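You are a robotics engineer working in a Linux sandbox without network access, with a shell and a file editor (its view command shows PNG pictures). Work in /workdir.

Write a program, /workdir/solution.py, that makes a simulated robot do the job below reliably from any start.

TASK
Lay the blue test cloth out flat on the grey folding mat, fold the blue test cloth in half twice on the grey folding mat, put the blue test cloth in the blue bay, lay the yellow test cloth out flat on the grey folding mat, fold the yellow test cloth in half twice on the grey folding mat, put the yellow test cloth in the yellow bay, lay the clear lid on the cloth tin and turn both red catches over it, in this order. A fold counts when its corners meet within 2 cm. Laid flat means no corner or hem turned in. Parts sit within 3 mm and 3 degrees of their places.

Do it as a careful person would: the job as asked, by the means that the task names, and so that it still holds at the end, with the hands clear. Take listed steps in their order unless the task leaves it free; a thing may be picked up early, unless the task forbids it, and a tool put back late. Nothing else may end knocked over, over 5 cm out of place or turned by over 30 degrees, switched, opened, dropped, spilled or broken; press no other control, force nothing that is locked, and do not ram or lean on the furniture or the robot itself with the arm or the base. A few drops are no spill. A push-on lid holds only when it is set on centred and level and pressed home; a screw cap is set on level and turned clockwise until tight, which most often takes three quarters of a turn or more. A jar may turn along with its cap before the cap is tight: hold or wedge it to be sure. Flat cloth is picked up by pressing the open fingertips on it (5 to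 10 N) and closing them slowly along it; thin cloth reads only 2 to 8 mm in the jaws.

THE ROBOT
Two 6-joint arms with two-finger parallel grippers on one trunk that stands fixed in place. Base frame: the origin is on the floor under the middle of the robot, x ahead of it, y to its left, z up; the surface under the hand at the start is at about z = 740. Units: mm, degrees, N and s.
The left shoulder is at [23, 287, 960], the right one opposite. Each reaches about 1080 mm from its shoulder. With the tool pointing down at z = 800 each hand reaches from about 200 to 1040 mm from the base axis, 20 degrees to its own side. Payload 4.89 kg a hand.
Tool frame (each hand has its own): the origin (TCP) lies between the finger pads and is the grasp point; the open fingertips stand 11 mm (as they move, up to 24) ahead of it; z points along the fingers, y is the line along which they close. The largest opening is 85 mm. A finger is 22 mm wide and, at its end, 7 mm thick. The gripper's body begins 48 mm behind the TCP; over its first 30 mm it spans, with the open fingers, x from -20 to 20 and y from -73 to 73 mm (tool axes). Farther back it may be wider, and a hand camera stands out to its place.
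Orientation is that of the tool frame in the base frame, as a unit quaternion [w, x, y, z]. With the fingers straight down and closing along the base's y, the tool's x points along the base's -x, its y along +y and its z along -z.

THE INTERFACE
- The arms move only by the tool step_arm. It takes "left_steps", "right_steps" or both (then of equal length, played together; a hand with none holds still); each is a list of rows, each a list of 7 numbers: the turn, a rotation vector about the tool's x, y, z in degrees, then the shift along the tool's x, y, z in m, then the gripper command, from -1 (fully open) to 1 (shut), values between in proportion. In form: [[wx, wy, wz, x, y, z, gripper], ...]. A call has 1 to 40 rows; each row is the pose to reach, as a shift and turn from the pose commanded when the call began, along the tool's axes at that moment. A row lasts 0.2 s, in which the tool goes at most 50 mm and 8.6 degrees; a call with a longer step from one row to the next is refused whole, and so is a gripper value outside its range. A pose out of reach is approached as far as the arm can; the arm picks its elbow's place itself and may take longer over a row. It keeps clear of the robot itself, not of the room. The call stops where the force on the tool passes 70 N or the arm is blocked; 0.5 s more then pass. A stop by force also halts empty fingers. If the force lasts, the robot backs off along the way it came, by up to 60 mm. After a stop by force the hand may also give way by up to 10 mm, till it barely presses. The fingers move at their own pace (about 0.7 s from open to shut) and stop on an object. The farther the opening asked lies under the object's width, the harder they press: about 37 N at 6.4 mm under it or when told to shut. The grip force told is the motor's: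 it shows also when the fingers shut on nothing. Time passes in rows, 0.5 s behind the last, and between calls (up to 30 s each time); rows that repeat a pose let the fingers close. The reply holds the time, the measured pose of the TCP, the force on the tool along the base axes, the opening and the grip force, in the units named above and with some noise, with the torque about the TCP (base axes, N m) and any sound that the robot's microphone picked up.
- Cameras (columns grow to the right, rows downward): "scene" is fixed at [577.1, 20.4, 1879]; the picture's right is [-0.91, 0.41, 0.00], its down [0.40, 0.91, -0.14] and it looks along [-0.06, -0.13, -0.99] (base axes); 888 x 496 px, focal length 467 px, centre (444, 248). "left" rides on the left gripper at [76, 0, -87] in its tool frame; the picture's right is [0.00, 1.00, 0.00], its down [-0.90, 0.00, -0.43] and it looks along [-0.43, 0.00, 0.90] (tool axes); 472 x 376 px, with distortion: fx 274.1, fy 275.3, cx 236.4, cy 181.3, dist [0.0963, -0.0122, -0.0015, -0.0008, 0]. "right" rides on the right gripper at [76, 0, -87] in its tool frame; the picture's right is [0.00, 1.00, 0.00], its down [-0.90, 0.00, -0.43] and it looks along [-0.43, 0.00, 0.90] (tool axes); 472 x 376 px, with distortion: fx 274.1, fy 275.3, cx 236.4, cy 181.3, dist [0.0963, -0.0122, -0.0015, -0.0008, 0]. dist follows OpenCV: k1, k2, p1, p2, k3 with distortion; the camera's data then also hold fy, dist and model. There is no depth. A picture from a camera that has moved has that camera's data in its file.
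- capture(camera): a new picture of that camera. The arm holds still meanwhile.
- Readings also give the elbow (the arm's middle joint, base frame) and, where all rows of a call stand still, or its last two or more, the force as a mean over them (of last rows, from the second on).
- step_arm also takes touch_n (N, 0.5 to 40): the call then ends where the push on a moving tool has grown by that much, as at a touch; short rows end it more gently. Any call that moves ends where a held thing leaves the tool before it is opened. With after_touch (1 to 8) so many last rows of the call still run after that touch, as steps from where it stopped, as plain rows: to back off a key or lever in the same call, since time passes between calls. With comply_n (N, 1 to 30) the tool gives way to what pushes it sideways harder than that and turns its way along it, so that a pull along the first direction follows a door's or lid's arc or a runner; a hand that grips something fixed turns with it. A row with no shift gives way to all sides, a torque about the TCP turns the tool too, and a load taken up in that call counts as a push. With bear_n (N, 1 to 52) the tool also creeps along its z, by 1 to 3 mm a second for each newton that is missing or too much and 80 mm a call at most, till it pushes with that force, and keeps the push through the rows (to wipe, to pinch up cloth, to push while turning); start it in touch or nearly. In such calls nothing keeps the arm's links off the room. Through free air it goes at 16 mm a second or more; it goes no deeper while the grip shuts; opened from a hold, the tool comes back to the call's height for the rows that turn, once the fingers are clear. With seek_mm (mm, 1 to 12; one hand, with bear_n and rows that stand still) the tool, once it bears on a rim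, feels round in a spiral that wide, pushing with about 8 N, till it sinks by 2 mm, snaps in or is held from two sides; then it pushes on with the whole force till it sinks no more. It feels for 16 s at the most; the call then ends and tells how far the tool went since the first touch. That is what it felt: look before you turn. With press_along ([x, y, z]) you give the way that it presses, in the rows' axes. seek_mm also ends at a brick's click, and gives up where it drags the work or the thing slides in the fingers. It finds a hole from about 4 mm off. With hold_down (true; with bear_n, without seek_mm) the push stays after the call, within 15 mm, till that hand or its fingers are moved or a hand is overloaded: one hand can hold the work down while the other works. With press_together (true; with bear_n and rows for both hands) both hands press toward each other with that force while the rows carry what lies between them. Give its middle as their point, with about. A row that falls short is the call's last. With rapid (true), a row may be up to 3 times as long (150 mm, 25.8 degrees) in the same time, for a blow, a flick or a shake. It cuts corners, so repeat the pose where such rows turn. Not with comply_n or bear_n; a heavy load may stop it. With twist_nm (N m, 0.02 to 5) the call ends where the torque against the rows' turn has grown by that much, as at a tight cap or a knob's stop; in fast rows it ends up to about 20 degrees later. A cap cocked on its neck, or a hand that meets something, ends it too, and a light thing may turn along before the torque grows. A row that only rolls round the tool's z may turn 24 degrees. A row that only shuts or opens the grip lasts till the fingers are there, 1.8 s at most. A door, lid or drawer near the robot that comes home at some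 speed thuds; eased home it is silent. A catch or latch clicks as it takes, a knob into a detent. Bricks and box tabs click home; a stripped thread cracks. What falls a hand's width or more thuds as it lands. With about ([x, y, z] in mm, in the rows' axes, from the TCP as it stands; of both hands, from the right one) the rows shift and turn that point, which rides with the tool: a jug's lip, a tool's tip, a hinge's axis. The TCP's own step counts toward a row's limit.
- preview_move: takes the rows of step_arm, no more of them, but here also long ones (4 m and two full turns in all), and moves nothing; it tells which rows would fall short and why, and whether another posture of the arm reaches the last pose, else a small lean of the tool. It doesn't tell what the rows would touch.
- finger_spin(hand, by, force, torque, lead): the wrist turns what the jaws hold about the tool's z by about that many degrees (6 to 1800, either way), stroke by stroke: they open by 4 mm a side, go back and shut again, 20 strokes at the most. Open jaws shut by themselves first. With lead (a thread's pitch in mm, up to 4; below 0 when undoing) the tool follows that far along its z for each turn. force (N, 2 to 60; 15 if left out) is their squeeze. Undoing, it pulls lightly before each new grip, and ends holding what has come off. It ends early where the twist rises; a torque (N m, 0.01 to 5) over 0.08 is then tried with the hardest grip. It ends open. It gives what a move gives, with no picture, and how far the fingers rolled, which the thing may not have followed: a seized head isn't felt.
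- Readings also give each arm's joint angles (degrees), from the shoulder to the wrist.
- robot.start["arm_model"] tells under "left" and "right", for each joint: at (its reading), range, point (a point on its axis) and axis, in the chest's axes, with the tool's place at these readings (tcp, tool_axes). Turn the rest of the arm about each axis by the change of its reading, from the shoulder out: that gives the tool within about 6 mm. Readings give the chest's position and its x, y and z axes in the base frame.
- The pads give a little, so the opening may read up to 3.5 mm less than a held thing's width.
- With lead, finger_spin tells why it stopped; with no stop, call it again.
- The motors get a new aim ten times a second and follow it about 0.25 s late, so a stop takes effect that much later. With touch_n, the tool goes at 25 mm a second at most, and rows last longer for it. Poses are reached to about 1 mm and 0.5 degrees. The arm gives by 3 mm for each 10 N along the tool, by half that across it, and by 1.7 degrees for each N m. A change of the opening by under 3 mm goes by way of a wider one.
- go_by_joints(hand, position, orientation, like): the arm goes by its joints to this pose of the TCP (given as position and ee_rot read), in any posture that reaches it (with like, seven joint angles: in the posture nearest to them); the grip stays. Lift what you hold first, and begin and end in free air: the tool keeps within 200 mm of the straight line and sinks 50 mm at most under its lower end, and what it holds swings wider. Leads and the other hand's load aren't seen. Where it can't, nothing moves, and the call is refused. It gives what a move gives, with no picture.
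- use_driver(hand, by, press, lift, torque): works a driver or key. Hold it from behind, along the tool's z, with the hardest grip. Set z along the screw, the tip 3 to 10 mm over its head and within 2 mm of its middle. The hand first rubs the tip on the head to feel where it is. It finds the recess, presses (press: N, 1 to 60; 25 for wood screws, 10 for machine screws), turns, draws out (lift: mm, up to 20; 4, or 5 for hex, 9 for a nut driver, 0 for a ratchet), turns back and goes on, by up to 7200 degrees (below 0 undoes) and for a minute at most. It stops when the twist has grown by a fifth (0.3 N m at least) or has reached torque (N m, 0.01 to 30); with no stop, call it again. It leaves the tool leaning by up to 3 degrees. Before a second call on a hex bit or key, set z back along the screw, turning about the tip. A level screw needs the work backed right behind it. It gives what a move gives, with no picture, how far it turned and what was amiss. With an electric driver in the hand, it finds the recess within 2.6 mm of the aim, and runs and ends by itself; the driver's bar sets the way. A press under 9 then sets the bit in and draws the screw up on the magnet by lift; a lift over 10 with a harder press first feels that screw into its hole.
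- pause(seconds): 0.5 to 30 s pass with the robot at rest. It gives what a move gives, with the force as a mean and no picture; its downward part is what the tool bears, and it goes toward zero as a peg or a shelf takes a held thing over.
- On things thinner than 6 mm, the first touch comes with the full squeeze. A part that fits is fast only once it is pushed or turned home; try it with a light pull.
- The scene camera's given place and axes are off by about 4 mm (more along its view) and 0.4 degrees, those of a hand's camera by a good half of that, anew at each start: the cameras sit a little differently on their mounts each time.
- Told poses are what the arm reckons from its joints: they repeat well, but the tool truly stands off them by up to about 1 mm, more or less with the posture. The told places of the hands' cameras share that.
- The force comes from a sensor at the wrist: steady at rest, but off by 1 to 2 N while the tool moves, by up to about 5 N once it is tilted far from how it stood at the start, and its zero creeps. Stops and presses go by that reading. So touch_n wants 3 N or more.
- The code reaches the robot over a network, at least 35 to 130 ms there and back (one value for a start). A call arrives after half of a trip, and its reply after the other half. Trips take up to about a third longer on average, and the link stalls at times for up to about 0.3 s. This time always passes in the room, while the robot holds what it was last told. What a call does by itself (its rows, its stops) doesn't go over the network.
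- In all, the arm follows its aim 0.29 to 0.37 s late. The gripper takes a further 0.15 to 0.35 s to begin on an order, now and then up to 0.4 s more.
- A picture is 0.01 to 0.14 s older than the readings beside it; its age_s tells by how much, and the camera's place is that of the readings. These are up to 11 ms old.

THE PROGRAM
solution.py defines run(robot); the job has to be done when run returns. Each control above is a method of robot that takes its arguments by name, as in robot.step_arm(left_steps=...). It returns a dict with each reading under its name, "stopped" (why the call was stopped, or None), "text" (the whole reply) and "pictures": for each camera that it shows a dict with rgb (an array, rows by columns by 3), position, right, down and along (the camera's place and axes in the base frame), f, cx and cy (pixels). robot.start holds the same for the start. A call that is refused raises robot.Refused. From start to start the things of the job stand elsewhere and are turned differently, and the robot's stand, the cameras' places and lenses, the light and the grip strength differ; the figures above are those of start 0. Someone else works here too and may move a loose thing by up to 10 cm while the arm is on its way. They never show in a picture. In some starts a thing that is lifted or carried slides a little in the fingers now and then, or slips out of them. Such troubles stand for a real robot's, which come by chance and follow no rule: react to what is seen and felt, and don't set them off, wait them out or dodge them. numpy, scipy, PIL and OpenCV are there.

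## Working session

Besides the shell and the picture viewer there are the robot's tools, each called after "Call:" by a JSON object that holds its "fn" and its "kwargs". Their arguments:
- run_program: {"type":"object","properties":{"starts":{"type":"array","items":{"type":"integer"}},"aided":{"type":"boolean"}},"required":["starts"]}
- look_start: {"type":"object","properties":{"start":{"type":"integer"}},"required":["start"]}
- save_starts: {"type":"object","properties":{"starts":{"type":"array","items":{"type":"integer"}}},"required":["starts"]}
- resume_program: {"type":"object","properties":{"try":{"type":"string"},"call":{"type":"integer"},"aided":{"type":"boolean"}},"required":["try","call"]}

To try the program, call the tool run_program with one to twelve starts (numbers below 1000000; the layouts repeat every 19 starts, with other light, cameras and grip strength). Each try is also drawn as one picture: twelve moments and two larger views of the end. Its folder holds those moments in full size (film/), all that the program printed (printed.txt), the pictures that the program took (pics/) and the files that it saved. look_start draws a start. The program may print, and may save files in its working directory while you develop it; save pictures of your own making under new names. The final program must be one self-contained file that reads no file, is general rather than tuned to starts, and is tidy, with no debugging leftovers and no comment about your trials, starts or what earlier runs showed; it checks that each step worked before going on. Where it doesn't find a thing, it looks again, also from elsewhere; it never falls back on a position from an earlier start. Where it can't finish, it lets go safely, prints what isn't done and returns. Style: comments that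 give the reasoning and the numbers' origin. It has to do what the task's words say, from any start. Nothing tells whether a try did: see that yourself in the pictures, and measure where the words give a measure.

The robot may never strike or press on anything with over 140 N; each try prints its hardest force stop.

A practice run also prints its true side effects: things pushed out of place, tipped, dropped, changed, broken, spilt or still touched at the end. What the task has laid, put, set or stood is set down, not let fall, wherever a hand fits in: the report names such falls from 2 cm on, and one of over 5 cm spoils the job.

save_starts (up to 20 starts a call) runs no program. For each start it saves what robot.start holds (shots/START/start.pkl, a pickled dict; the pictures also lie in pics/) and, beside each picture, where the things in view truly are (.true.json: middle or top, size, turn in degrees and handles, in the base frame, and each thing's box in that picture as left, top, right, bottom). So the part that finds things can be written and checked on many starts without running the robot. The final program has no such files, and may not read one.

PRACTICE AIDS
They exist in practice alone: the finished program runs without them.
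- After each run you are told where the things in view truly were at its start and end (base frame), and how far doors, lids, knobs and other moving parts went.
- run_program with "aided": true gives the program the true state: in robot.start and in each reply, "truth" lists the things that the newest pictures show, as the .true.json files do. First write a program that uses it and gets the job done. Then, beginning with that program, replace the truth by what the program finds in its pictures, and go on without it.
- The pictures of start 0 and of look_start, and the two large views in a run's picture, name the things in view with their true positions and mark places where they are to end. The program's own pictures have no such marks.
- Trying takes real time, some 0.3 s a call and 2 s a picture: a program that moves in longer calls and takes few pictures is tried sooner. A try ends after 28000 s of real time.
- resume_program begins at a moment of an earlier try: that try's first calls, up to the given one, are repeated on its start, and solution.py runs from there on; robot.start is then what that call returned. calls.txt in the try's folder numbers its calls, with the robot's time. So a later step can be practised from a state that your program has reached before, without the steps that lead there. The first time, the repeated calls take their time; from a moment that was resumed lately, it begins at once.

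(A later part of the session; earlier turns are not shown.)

```bash
cd /workdir/dev; ls -la; cat mk.sh; cat p1_base.py
```

```text
total 344
drwxr-xr-x 3 agent agent  4096 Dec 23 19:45 .
drwxr-xr-x 7 agent agent  4096 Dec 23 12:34 ..
-rw-r--r-- 1 agent agent   773 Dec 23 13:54 after.py
-rw-r--r-- 1 agent agent   549 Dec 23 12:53 allcaps.py
-rw-r--r-- 1 agent agent   311 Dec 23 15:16 allv.py
-rw-r--r-- 1 agent agent  1606 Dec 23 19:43 an.py
-rw-r--r-- 1 agent agent  4167 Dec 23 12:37 base0.py
-rw-r--r-- 1 agent agent   868 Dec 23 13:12 col.py
-rw-r--r-- 1 agent agent   380 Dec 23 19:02 d0.py
-rw-r--r-- 1 agent agent   935 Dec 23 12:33 e1.py
-rw-r--r-- 1 agent agent   306 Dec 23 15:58 e10.py
-rw-r--r-- 1 agent agent  1208 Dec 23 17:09 e11.py
-rw-r--r-- 1 agent agent   755 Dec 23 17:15 e12.py
-rw-r--r-- 1 agent agent   249 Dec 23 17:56 e13.py
-rw-r--r-- 1 agent agent  1234 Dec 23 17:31 e14.py
-rw-r--r-- 1 agent agent   810 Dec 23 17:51 e15.py
-rw-r--r-- 1 agent agent  1137 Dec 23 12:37 e2.py
-rw-r--r-- 1 agent agent  1810 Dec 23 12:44 e3.py
-rw-r--r-- 1 agent agent  1106 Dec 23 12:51 e4.py
-rw-r--r-- 1 agent agent  2490 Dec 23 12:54 e5.py
-rw-r--r-- 1 agent agent   491 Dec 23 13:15 e6.py
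-rw-r--r-- 1 agent agent  1373 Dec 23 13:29 e7.py
-rw-r--r-- 1 agent agent  3448 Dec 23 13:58 e8.py
-rw-r--r-- 1 agent agent  2017 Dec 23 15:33 e9.py
-rw-r--r-- 1 agent agent  1955 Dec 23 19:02 f1.py
-rw-r--r-- 1 agent agent   808 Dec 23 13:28 g.py
-rw-r--r-- 1 agent agent  1177 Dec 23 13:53 g2.py
-rw-r--r-- 1 agent agent  1633 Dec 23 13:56 g3.py
-rw-r--r-- 1 agent agent   386 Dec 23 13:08 heaps.py
-rw-r--r-- 1 agent agent  1377 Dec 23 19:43 look.py
-rwxr-xr-x 1 agent agent   136 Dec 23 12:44 mk.sh
-rw-r--r-- 1 agent agent 10239 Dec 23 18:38 p1_base.py
-rw-r--r-- 1 agent agent 15283 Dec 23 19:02 p2_see.py
-rw-r--r-- 1 agent agent 12284 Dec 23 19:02 p3_bench.py
-rw-r--r-- 1 agent agent 19587 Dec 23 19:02 p4_cloth.py
-rw-r--r-- 1 agent agent  1105 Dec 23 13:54 peek.py
-rw-r--r-- 1 agent agent   708 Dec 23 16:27 raw.py
-rw-r--r-- 1 agent agent   207 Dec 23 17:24 rep.sh
-rw-r--r-- 1 agent agent  1217 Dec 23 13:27 seq.py
-rw-r--r-- 1 agent agent  1188 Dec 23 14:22 seq2.py
-rw-r--r-- 1 agent agent   555 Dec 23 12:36 show.py
-rw-r--r-- 1 agent agent   528 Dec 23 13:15 t1.py
-rw-r--r-- 1 agent agent  1099 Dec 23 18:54 t10.py
-rw-r--r-- 1 agent agent   665 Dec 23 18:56 t11.py
-rw-r--r-- 1 agent agent   779 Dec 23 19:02 t12.py
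-rw-r--r-- 1 agent agent   554 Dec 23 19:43 t13.py
-rw-r--r-- 1 agent agent   992 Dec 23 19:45 t14.py
-rw-r--r-- 1 agent agent   346 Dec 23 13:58 t2.py
-rw-r--r-- 1 agent agent   474 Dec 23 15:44 t3.py
-rw-r--r-- 1 agent agent   822 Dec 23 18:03 t4.py
-rw-r--r-- 1 agent agent   779 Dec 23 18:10 t5.py
-rw-r--r-- 1 agent agent  1206 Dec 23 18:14 t6.py
-rw-r--r-- 1 agent agent   292 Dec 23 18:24 t7.py
-rw-r--r-- 1 agent agent  1116 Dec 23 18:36 t8.py
-rw-r--r-- 1 agent agent   769 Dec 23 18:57 t9.py
-rw-r--r-- 1 agent agent   724 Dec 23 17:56 two.py
-rw-r--r-- 1 agent agent  2738 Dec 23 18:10 u.py
drwxr-xr-x 2 agent agent  4096 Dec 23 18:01 v
-rw-r--r-- 1 agent agent 13689 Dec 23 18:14 x10.py
-rw-r--r-- 1 agent agent  2484 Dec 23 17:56 x13.py
-rw-r--r-- 1 agent agent  7351 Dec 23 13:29 x6.py
-rw-r--r-- 1 agent agent  9593 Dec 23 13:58 x8.py
-rw-r--r-- 1 agent agent  5543 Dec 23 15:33 x9.py
-rw-r--r-- 1 agent agent  1403 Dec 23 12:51 x_common.py
-rw-r--r-- 1 agent agent  3332 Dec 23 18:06 y1.py
-rw-r--r-- 1 agent agent   493 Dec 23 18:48 y2.py
-rw-r--r-- 1 agent agent  2260 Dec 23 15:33 z_log.py
#!/bin/bash
cd /workdir/dev; cat "$@" z_log.py > ../solution.py; python3 -c "import ast;ast.parse(open('../solution.py').read())"; date
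import cv2
import numpy as np
from scipy import ndimage, optimize
from scipy.spatial.transform import Rotation

HANDS = ("left", "right")
SIDE = {"left": 1.0, "right": -1.0}          # sign of y on the hand's own side
OTHER = {"left": "right", "right": "left"}
TABLE_Z = 740.0
MAT_Z = 742.0
UP = np.array([0.0, 0.0, 1.0])


class Trouble(Exception):
    """A step did not work."""


def vec(*values):
    return np.array(values, float)


def at(xy, z):
    return vec(xy[0], xy[1], z)


def norm(v):
    return float(np.linalg.norm(v))


def unit(v):
    return np.asarray(v, float) / max(norm(v), 1e-9)


def heading(v):
    return float(np.degrees(np.arctan2(v[1], v[0])))


def way(degrees):
    return vec(np.cos(np.radians(degrees)), np.sin(np.radians(degrees)))


def left_of(v):
    return vec(-v[1], v[0])


def wrap(degrees, period=360.0):
    return (degrees + period / 2) % period - period / 2


def turn(axis, degrees):
    return Rotation.from_rotvec(unit(axis) * degrees, degrees=True).as_matrix()


def down(yaw=0.0, lean=None):
    """Tool axes with the fingers down, closing across the heading `yaw`.

    `lean` is a level vector: the fingertips swing that way by its length in degrees.
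    """
    axes = turn(UP, yaw) @ np.diag([-1.0, 1.0, -1.0])
    if lean is not None and norm(lean) > 0:
        axes = turn(vec(lean[1], -lean[0], 0), norm(lean)) @ axes
    return axes


def attitude(hand, place, axes):
    """The yaw and lean that give these axes. The yaw is taken on the turn that the wrist can make there.

    The last joint swings 175 degrees either way from the arm's own heading; the arm's plane passes
    through its base axis at (60, 420) and 133 mm beside the tool (arm_model).
    """
    lean = unit(axes[:2, 2]) * np.degrees(np.arccos(np.clip(-axes[2, 2], -1, 1)))
    x = down(0, lean).T @ axes[:, 0]
    reach = place[:2] - vec(60, 420 * SIDE[hand])
    middle = heading(reach) + SIDE[hand] * np.degrees(np.arcsin(133 / max(norm(reach), 200)))
    return middle + wrap(heading((x[0], -x[1])) - middle), lean


def tip_length(gap):
    """How far the fingertips stand ahead of the TCP: 24 mm shut and 11 mm open, on a 57 mm link."""
    return 24.8 - 57.15 * (1 - np.sqrt(1 - (gap / 114.3 - 0.1) ** 2))


def tips(place, axes, gap, step=None):
    """The way point that puts the fingertips, not the TCP, at this place."""
    return place - axes[:, 2] * tip_length(gap), axes, gap, step


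def eye(place, height, yaw=0.0, lean=-10.0):
    """The way point from which a hand's camera, `height` above a place, has it in the part that no finger hides.

    The camera rides at (76, 0, -87) on the tool, and that part's middle lies 16 degrees off the tool's axis.
    """
    axes = down(yaw, way(yaw) * lean)
    ray = down(yaw, way(yaw) * (lean + 16))[:, 2]
    return place + ray * height / ray[2] - axes @ vec(76, 0, -87), axes, 85


class Picture:
    """A camera's picture with its geometry."""

    def __init__(self, data, mount=np.zeros(6)):
        """`mount` corrects the told place (mm) and axes (degrees), both along the camera's own axes."""
        self.data = data
        self.rgb = np.ascontiguousarray(data["rgb"])
        told = np.array([data["right"], data["down"], data["along"]], float)
        self.position = np.array(data["position"], float) + mount[:3] @ told
        self.axes = Rotation.from_rotvec(mount[3:], degrees=True).as_matrix() @ told
        self.matrix = np.array([[data["f"], 0, data["cx"]], [0, data.get("fy", data["f"]), data["cy"]], [0, 0, 1]])
        self.dist = np.array(data.get("dist", [0] * 5), float)

    def project(self, points):
        local = (np.asarray(points, float) - self.position) @ self.axes.T
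        depth = np.maximum(local[..., 2], 1e-3)
        x, y = np.clip(local[..., 0] / depth, -2, 2), np.clip(local[..., 1] / depth, -2, 2)
        k1, k2, p1, p2, k3 = self.dist
        r2 = x * x + y * y
        gain = 1 + r2 * (k1 + r2 * (k2 + r2 * k3))
        u = x * gain + 2 * p1 * x * y + p2 * (r2 + 2 * x * x)
        v = y * gain + 2 * p2 * x * y + p1 * (r2 + 2 * y * y)
        return np.stack([u, v], -1) * np.diag(self.matrix)[:2] + self.matrix[:2, 2]

    def on_plane(self, pixels, z):
        """The level places of the points at height z that these pixels show."""
        pixels = np.asarray(pixels, float)
        flat = cv2.undistortPoints(pixels.reshape(-1, 1, 2), self.matrix, self.dist).reshape(-1, 2)
        rays = np.c_[flat, np.ones(len(flat))] @ self.axes
        places = self.position[:2] + rays[:, :2] * ((z - self.position[2]) / rays[:, 2:])
        return places.reshape(pixels.shape)


class Arms:
    """Absolute moves of one or both hands, on top of step_arm's relative rows."""

    def __init__(self, robot):
        self.robot = robot
        self.state = dict(robot.start)
        self.order = {h: 0.0 if self.gap(h) < 10 else min(85.0, round(self.gap(h))) for h in HANDS}
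        self.aim = {h: None for h in HANDS}
        self.mount = {camera: np.zeros(6) for camera in (*HANDS, "scene")}

    def note(self, reply):
        self.state.update(reply)
        return reply

    def pos(self, hand):
        return np.array(self.state[hand + "_position"], float)

    def rot(self, hand):
        w, x, y, z = self.state[hand + "_ee_rot"]
        return Rotation.from_quat([x, y, z, w]).as_matrix()

    def gap(self, hand):
        return self.state[hand + "_finger_gap"]

    def force(self, hand):
        return np.array(self.state[hand + "_ft_force"], float)

    def look(self, camera):
        return Picture(self.note(self.robot.capture(camera=camera))["pictures"][camera], self.mount[camera])

    def origin(self, hand, pressed):
        """The pose that rows count from. A hand that presses stands off its aim, so the aim is used then."""
        return self.aim[hand] if pressed and self.aim[hand] else (self.pos(hand), self.rot(hand))

    def play(self, poses, pressed=False, **options):
        """Run absolute poses (place, axes, gap), one a row; False if the call ended early."""
        for first in range(0, len(next(iter(poses.values()))), 40):
            rows = {}
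            for hand, chunk in poses.items():
                place, axes = self.origin(hand, pressed)
                rows[hand + "_steps"] = [
                    [*Rotation.from_matrix(axes.T @ r).as_rotvec(degrees=True), *(axes.T @ (p - place) / 1000), 1 - g / 42.5]
                    for p, r, g in chunk[first:first + 40]]
            reply = self.note(self.robot.step_arm(**rows, **options))
            ends = {hand: chunk[first:first + 40][-1] for hand, chunk in poses.items()}
            done = not reply["stopped"] and all(norm(self.pos(h) - end[0]) < 10 for h, end in ends.items())
            for hand, end in ends.items():
                self.order[hand], self.aim[hand] = end[2], end[:2] if done else None
            if not done:
                return False
        return True

    def move(self, paths, step=45.0, pressed=False, **options):
        """Take the hands together through way points (place, axes, gap, mm a row); None keeps a value."""
        now = {h: (*self.origin(h, pressed), self.order[h]) for h in paths}
        poses = {h: [] for h in paths}
        for index in range(max(len(path) for path in paths.values())):
            legs, count = {}, 1
            for hand, path in paths.items():
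                point = (tuple(path[index]) if index < len(path) else ()) + (None,) * 4
                goal = tuple(old if new is None else new for old, new in zip(now[hand], point))
                ends = [np.r_[place, np.hstack(attitude(hand, place, axes))] for place, axes, _ in (now[hand], goal)]
                leg = ends[1] - ends[0]
                # A row may hold 50 mm and 8.6 degrees.
                count = max(count, int(np.ceil(norm(leg[:3]) / (point[3] or step))), int(np.ceil((abs(leg[3]) + norm(leg[4:])) / 8.3)))
                legs[hand] = goal, ends
            for hand, (goal, ends) in legs.items():
                poses[hand] += [(row[:3], down(row[3], row[4:]), goal[2]) for row in np.linspace(*ends, count + 1)[1:]]
                now[hand] = goal
        return self.play(poses, pressed, **options)

    def go(self, hand, place=None, axes=None, gap=None, **options):
        return self.move({hand: [(place, axes, gap)]}, **options)

    def view(self, hand, pose, **others):
        """Go to a pose and look. A picture may be 0.14 s older than its pose, so the hand first comes to rest."""
        self.move({hand: [pose, (), ()], **{other: [point] for other, point in others.items()}})
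        return self.look(hand)

    def strain(self, hand, path):
        """Degrees by which a path comes too near the stretched elbow or the wrist's end stop; 0 if it is easy."""
        model = self.robot.start["arm_model"][hand]
        points, axes, known = (np.array(model[key], float) for key in ("point", "axis", "at"))
        joints = np.array(self.state[hand + "_joint angles"], float)
        worst = 0.0
        for place, goal, *_ in path:
            # Newton steps from the last posture follow the same branch as the moving arm.
            for _ in range(25):
                rot, shift, columns = np.eye(3), np.array(self.state["chest position"], float), []
                for point, axis, step in zip(points, axes, Rotation.from_rotvec(axes * (joints - known)[:, None], degrees=True).as_matrix()):
                    columns.append((rot @ point + shift, rot @ axis))
                    rot, shift = rot @ step, shift + rot @ (point - step @ point)
                tcp = rot @ model["tcp"] + shift
                error = np.r_[(place - tcp) / 300, Rotation.from_matrix(goal @ (rot @ np.transpose(model["tool_axes"])).T).as_rotvec()]
                if norm(error) < 0.005:
                    break
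                through, about = np.array(columns).transpose(1, 0, 2)
                jacobian = np.c_[np.cross(about, tcp - through) / 300, about].T
                change = jacobian.T @ np.linalg.solve(jacobian @ jacobian.T + 0.002 * np.eye(6), error)
                joints += np.degrees(change) * min(1.0, 0.6 / norm(change))
            worst = max(worst, 18 - joints[3], abs(joints[6]) - 167, 300 * norm(error) - 2)
        return worst
```

```bash
cd /workdir/dev; cat p2_see.py
```

```text
# Sizes and heights of the things, in mm, as measured in the hand cameras' pictures and by touch.
MAT_SIZE = (366, 476)
RIM_SIZE, RIM_Z = (350, 170), 744.0          # the grey rim under the lid's plate; it sinks into the tin
HANDLE = (60, 18)
SEATED_HANDLE_Z = 802.0                      # the handle's mid-height with the lid on the tin
KNOB_SPAN, KNOB_Z = 384.0, 804.0
KNOB_OFFSET = 3.0                            # a knob's middle lies off its pivot, toward its tongue


class Plan:
    """A picture redrawn as seen from above on the level plane z: columns run along x, rows along y."""

    def __init__(self, picture, centre, half, z=MAT_Z, mm=1.0, grey=(1.0, 1.0, 1.0)):
        self.origin, self.mm = np.asarray(centre[:2], float) - half, mm
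        x, y = np.meshgrid(*[self.origin[i] + np.arange(0, 2 * half[i], mm) for i in (0, 1)])
        pixels = picture.project(np.stack([x, y, np.full_like(x, z)], -1)).astype(np.float32)
        height, width = picture.rgb.shape[:2]
        self.seen = np.all((pixels >= 1) & (pixels <= (width - 2, height - 2)), -1)
        # A hand camera's open fingers fill the lower corners of its picture and its palm the lower rim.
        across, low = np.moveaxis((pixels - picture.matrix[:2, 2]) / picture.matrix[0, 0], -1, 0)
        self.seen &= (low < 0.62) & ((np.abs(across) < 0.32) | (low < 0.10 + 0.65 * np.maximum(0, np.abs(across) - 0.47)))
        rgb = cv2.GaussianBlur(picture.rgb.astype(np.float32), (0, 0), 0.6) * (np.mean(grey) / np.float32(grey))
        self.rgb = cv2.remap(rgb.astype(np.float32), pixels[..., 0], pixels[..., 1], cv2.INTER_LINEAR)
        self.xy = np.stack([x, y], -1)
        # Log ratios against green do not change with shade; the offset calms the noise in the dark.
        logs = np.log(self.rgb + 6)
        self.red, self.blue = logs[..., 0] - logs[..., 1], logs[..., 2] - logs[..., 1]
        self.light = logs.mean(-1)

    def places(self, pixels):
        return self.origin + np.asarray(pixels, float) * self.mm

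    def sample(self, image, places):
        pixels = (np.asarray(places, float) - self.origin) / self.mm
        return ndimage.map_coordinates(image.astype(np.float32), [pixels[..., 1], pixels[..., 0]], order=1)

    def dark_lines(self, width):
        """How much darker each place is than what lies on both sides of it, within that many mm."""
        light = np.where(self.seen, self.light, 0).astype(np.float32)
        return cv2.morphologyEx(light, cv2.MORPH_BLACKHAT, disc(width / self.mm)) * self.seen

    def cloth_colour(self, colour):
        """About 1 on that cloth and 0 or less on mat and wood.

        Against grey, (red, blue) is (-0.3, 0.35) on the blue cloth, (0.16, -0.75) on the yellow one
        and (0.2, -0.33) on wood.
        """
        if colour == "blue":
            return (self.blue - self.red) / 0.7
        return (-self.blue - 1.5 * self.red) / 0.5


def blobs(mask, least):
    """The connected parts of a mask with at least that many pixels, largest first."""
    count, labels, stats, _ = cv2.connectedComponentsWithStats(mask.astype(np.uint8))
    order = sorted(range(1, count), key=lambda i: -stats[i, cv2.CC_STAT_AREA])
    return [labels == i for i in order if stats[i, cv2.CC_STAT_AREA] >= least]


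def disc(size):
    return cv2.getStructuringElement(cv2.MORPH_ELLIPSE, (int(size) | 1,) * 2)


def tidy(mask, close, open_):
    mask = cv2.morphologyEx(mask.astype(np.uint8), cv2.MORPH_OPEN, disc(open_))
    return ndimage.binary_fill_holes(cv2.morphologyEx(mask, cv2.MORPH_CLOSE, disc(close)))


def cross(a, b):
    return a[..., 0] * b[..., 1] - a[..., 1] * b[..., 0]


class Box:
    """A level rectangle: its centre, the heading of its length, and its length and width."""

    def __init__(self, centre, yaw, size):
        self.centre, self.yaw, self.size = np.asarray(centre, float), float(yaw), np.asarray(size, float)

    def normals(self, sides):
        return way(self.yaw + 90 * sides).T

    def corners(self):
        return cv2.boxPoints((tuple(self.centre), tuple(self.size), self.yaw)).astype(float)

    def outside(self, places):
        """How far places lie beyond the sides; below 0 inside."""
        return (np.abs((places - self.centre) @ turn(UP, self.yaw)[:2, :2]) - self.size / 2).max(-1)

    def misfit(self, places, sides):
        return ((places - self.centre) * self.normals(sides)).sum(1) - self.size[sides % 2] / 2

    def trace(self, plan, image, reach, least, order):
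        """Places within `reach` of the sides where the image (order 0) or its outward slope (order 1) peaks."""
        sides = np.repeat(np.arange(4), 30)
        normals = self.normals(sides)
        along = np.tile(np.linspace(-0.46, 0.46, 30), 4) * self.size[1 - sides % 2]
        feet = self.centre + normals * self.size[sides % 2, None] / 2 + self.normals(sides + 1) * along[:, None]
        lines = feet[:, None] + normals[:, None] * np.arange(-reach, reach, 0.25)[:, None]
        profiles = ndimage.gaussian_filter1d(plan.sample(image, lines), 6, axis=1, order=order) * 4 ** order
        good = (profiles.max(1) > least) & (plan.sample(plan.seen, lines).min(1) > 0.9)
        return lines[np.arange(len(lines)), profiles.argmax(1)][good], sides[good]

    def fitted(self, places, sides):
        """The rectangle that fits the traced places best, and how many of each side's agree with it.

        A camera's scale may be off by a percent or two, so the size may give that much.
        """
        def box(values):
            return Box(values[:2], values[2], self.size * (1 + values[3] / 100))

        best = box(optimize.least_squares(lambda v: np.r_[box(v).misfit(places, sides), v[3]],
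                                          [*self.centre, self.yaw, 0], loss="soft_l1").x)
        return best, np.bincount(sides[np.abs(best.misfit(places, sides)) < 3], minlength=4)


def best_box(plan, image, size, rings, yaws):
    """Where a pattern of nested rectangles (growth in mm, weight) matches a plan's image best."""
    half = int(np.hypot(*size) / 2 / plan.mm) + 6
    best = -np.inf, None
    for yaw in yaws:
        pattern = np.zeros((2 * half + 1,) * 2, np.float32)
        for growth, weight in rings:
            ring = Box((half, half), yaw, (np.asarray(size) + growth) / plan.mm).corners()
            cv2.polylines(pattern, [np.int32(ring * 16)], True, weight, shift=4)
        score = cv2.filter2D(image.astype(np.float32), -1, pattern / np.abs(pattern).sum(), borderType=cv2.BORDER_CONSTANT)
        _, most, _, pixel = cv2.minMaxLoc(score)
        if most > best[0]:
            best = most, Box(plan.places(pixel), yaw, size)
    return best[1]


def mat_edges(picture, mat):
    """Places on the mat's edges near this guess: outward, grey gives way to wood there."""
    plan = Plan(picture, mat.centre, mat.size / 2 + 40)
    return mat.trace(plan, plan.red - plan.blue, 12, 0.02, 1)


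def find_mat(picture):
    plan = Plan(picture, picture.position, vec(480, 480), mm=3)
    # Clipping keeps the strong colours of the cloths and the tin's frames from outweighing the wood.
    wood = plan.red - plan.blue
    wood = np.clip(wood - np.median(wood[plan.seen]), -0.5, 0.5) * plan.seen
    guess = best_box(plan, wood, MAT_SIZE, ((8, 1), (-8, -1)), np.arange(-6, 6.1, 1.5))
    mat, support = guess.fitted(*mat_edges(picture, guess))
    return mat if np.sort(support)[1] >= 12 else None


def find_lid(picture, centre, half):
    """The lid on the table, by its rim: the clear plate hardly shows, and the handle may shine like the mat."""
    plan = Plan(picture, centre, half, z=RIM_Z, mm=2)
    lines = cv2.GaussianBlur(np.minimum(plan.dark_lines(14), 0.2), (0, 0), 1.2)
    guess = best_box(plan, lines, RIM_SIZE, ((0, 2), (-24, -1), (24, -1)), np.arange(-90, 90, 2.0))
    plan = Plan(picture, guess.centre, vec(220, 220), z=RIM_Z)
    lid, support = guess.fitted(*guess.trace(plan, plan.dark_lines(14), 8, 0.03, 0))
    return lid if np.sort(support)[1] >= 10 and support.sum() >= 60 else None


def block(plan, picture, mask, z, height):
    """Centre, heading, length and width of the upright block at mid-height z that has this silhouette."""
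    places = plan.xy[mask]
    centre = places.mean(0)
    # Seen from the side, the block's height smears the silhouette along the line of sight.
    smear = (centre - picture.position[:2]) / (picture.position[2] - z) * height
    spreads, axes = np.linalg.eigh(np.cov(places.T) - np.outer(smear, smear) / 12)
    return Box(centre, wrap(heading(axes[:, 1]), 180), np.sqrt(12 * np.abs(spreads[::-1])))


class Catch:
    """A catch as its knob shows it. Open, the tongue points to the mat; `sense` is the way that it turns to shut."""

    def __init__(self, knob, sense, tin_yaw):
        self.sense = sense
        self.angle = wrap(sense * (knob.yaw - tin_yaw - 90) - 45, 180) + 45
        self.pivot = knob.centre - KNOB_OFFSET * way(tin_yaw + 90 + sense * self.angle)


def find_catches(picture, grey):
    """The front and the back catch, or None."""
    plan = Plan(picture, picture.position, vec(420, 420), z=KNOB_Z, grey=grey)
    # Against grey the knobs have a red ratio near 1; wood and yellow stay under 0.3.
    knobs = [block(plan, picture, mask, KNOB_Z, 16) for mask in blobs((plan.red > 0.5) & plan.seen, 120)[:4]]
    for front in knobs:
        for back in knobs:
            span = back.centre - front.centre
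            if span[0] > 0 and abs(norm(span) - KNOB_SPAN) < 15:
                return Catch(front, -1, heading(span)), Catch(back, 1, heading(span))
    return None


def find_handles(picture):
    """Black bars of the size of the lid's handle, placed as if the lid lay on the tin."""
    plan = Plan(picture, picture.position[:2] - vec(0, 160), vec(300, 230), z=SEATED_HANDLE_Z, mm=1.0)
    bars = [block(plan, picture, mask, SEATED_HANDLE_Z, 26) for mask in blobs(tidy(plan.dark_lines(45) > 0.5, 9, 3), 500)]
    return [bar for bar in bars if 45 < bar.size[0] < 72 and bar.size[1] < 36]


def locate_handle(first, second):
    """The middle of the handle in space and its heading, from two pictures; None if they show none."""
    for one in find_handles(first):
        for two in find_handles(second):
            rays = [at(bar.centre, SEATED_HANDLE_Z) - seen.position for bar, seen in ((one, first), (two, second))]
            lengths = np.linalg.lstsq(np.c_[rays[0], -rays[1]], second.position - first.position, rcond=None)[0]
            ends = [seen.position + length * ray for seen, length, ray in zip((first, second), lengths, rays)]
            if norm(ends[0] - ends[1]) < 5 and 752 < ends[0][2] < 845:
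                return (ends[0] + ends[1]) / 2, one.yaw + wrap(two.yaw - one.yaw, 180) / 2
    return None


class Corner:
    """A jutting point of an outline: its tip, the way into the cloth, its angle and its two straight edges."""

    def __init__(self, index, tip, inward, angle, edges):
        self.index, self.tip, self.inward, self.angle, self.edges = index, tip, inward, angle, edges


class Outline:
    """The rim of a cloth as seen from above, counterclockwise, a point every 2 mm."""

    def __init__(self, plan, mask):
        pixels = max(cv2.findContours(mask.astype(np.uint8), cv2.RETR_EXTERNAL, cv2.CHAIN_APPROX_NONE)[0], key=len)[:, 0]
        points = ndimage.gaussian_filter1d(plan.places(pixels), 2.0, axis=0, mode="wrap")
        if cross(points, np.roll(points, -1, 0)).sum() < 0:
            points = points[::-1]
        ring = np.vstack([points, points[:1]])
        along = np.r_[0, np.cumsum(np.linalg.norm(np.diff(ring, axis=0), axis=1))]
        self.points = np.stack([np.interp(np.arange(0, along[-1], 2.0), along, ring[:, i]) for i in (0, 1)], -1)
        self.area = mask.sum() * plan.mm ** 2
        self.centre = plan.xy[mask].mean(0)
        self.whole = bool(plan.seen[ndimage.binary_dilation(mask, iterations=3)].all()
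                          and not (mask[[0, -1]].any() or mask[:, [0, -1]].any()))
        self.corners = self.find_corners()

    def arc(self, first, last):
        return self.points[np.arange(first, last + np.sign(last - first), np.sign(last - first)) % len(self.points)]

    def depth(self, place):
        """How far a place lies inside the rim."""
        return cv2.pointPolygonTest(self.points.astype(np.float32), tuple(map(float, place)), True)

    def nearest(self, place):
        return int(np.argmin(np.linalg.norm(self.points - place, axis=1)))

    def quad(self):
        """The corners of the four straight sides that fit the rim: near left, near right, far right, far left."""
        centre, _, yaw = cv2.minAreaRect(self.points.astype(np.float32))
        lines = []
        for side in range(4):
            outward = way(wrap(yaw, 90) + 90 + 90 * side)
            out, along = (self.points - centre) @ outward, (self.points - centre) @ left_of(outward)
            chosen = (out > 0.6 * out.max()) & (np.abs(along) < 0.8 * np.abs(along).max())
            slope, offset = np.polyfit(along[chosen], out[chosen], 1) if chosen.sum() > 5 else (0, out.max())
            lines.append((outward - np.clip(slope, -0.5, 0.5) * left_of(outward), offset))
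        return np.array([centre + np.linalg.solve(*zip(lines[i], lines[(i + 1) % 4])) for i in range(4)])

    def flaws(self):
        """The quad's side lengths, how far the rim strays from each side, and how much of each corner is missing."""
        quad = self.quad()
        ahead = np.roll(quad, -1, 0)
        strays = [max(abs(self.depth(start + share * (end - start))) for share in np.linspace(0.1, 0.9, 25)) for start, end in zip(quad, ahead)]
        return np.linalg.norm(ahead - quad, axis=1), np.array(strays), np.array([-self.depth(corner) for corner in quad])

    def angles(self, span):
        ahead, behind = (np.roll(self.points, -k, 0) - self.points for k in (span, -span))
        return np.degrees(np.arctan2(cross(ahead, behind), (ahead * behind).sum(1))) % 360

    def straight(self, index, sense):
        """How far the rim runs from a corner, one way, before it bends by more than 3 mm."""
        length = 0.0
        for count in range(8, len(self.points) // 2, 2):
            arc = self.arc(index + 3 * sense, index + count * sense)
            if np.abs(cross(arc - arc[0], unit(arc[-1] - arc[0]))).max() > 3 + 0.015 * count:
                break
            length = norm(arc[-1] - self.points[index])
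        return length

    def find_corners(self):
        sharp = 0.6 * self.angles(8) + 0.4 * self.angles(16)
        corners = []
        for index in np.flatnonzero((sharp == ndimage.minimum_filter1d(sharp, 21, mode="wrap")) & (sharp < 150)):
            ways = [unit(np.diff(self.arc(index + 3 * s, index + 15 * s)[[0, -1]], axis=0)[0]) for s in (1, -1)]
            angle = (heading(ways[1]) - heading(ways[0])) % 360
            corners.append(Corner(index, self.points[index], way(heading(ways[0]) + angle / 2), angle,
                                  [self.straight(index, s) for s in (1, -1)]))
        return corners


def find_cloth(plan, colour, allowed=True):
    """The outline of the largest patch of that colour, or None."""
    found = blobs(tidy((plan.cloth_colour(colour) > 0.45) & plan.seen & allowed, 9, 3), 5000 / plan.mm ** 2)
    return Outline(plan, found[0]) if found else None
```

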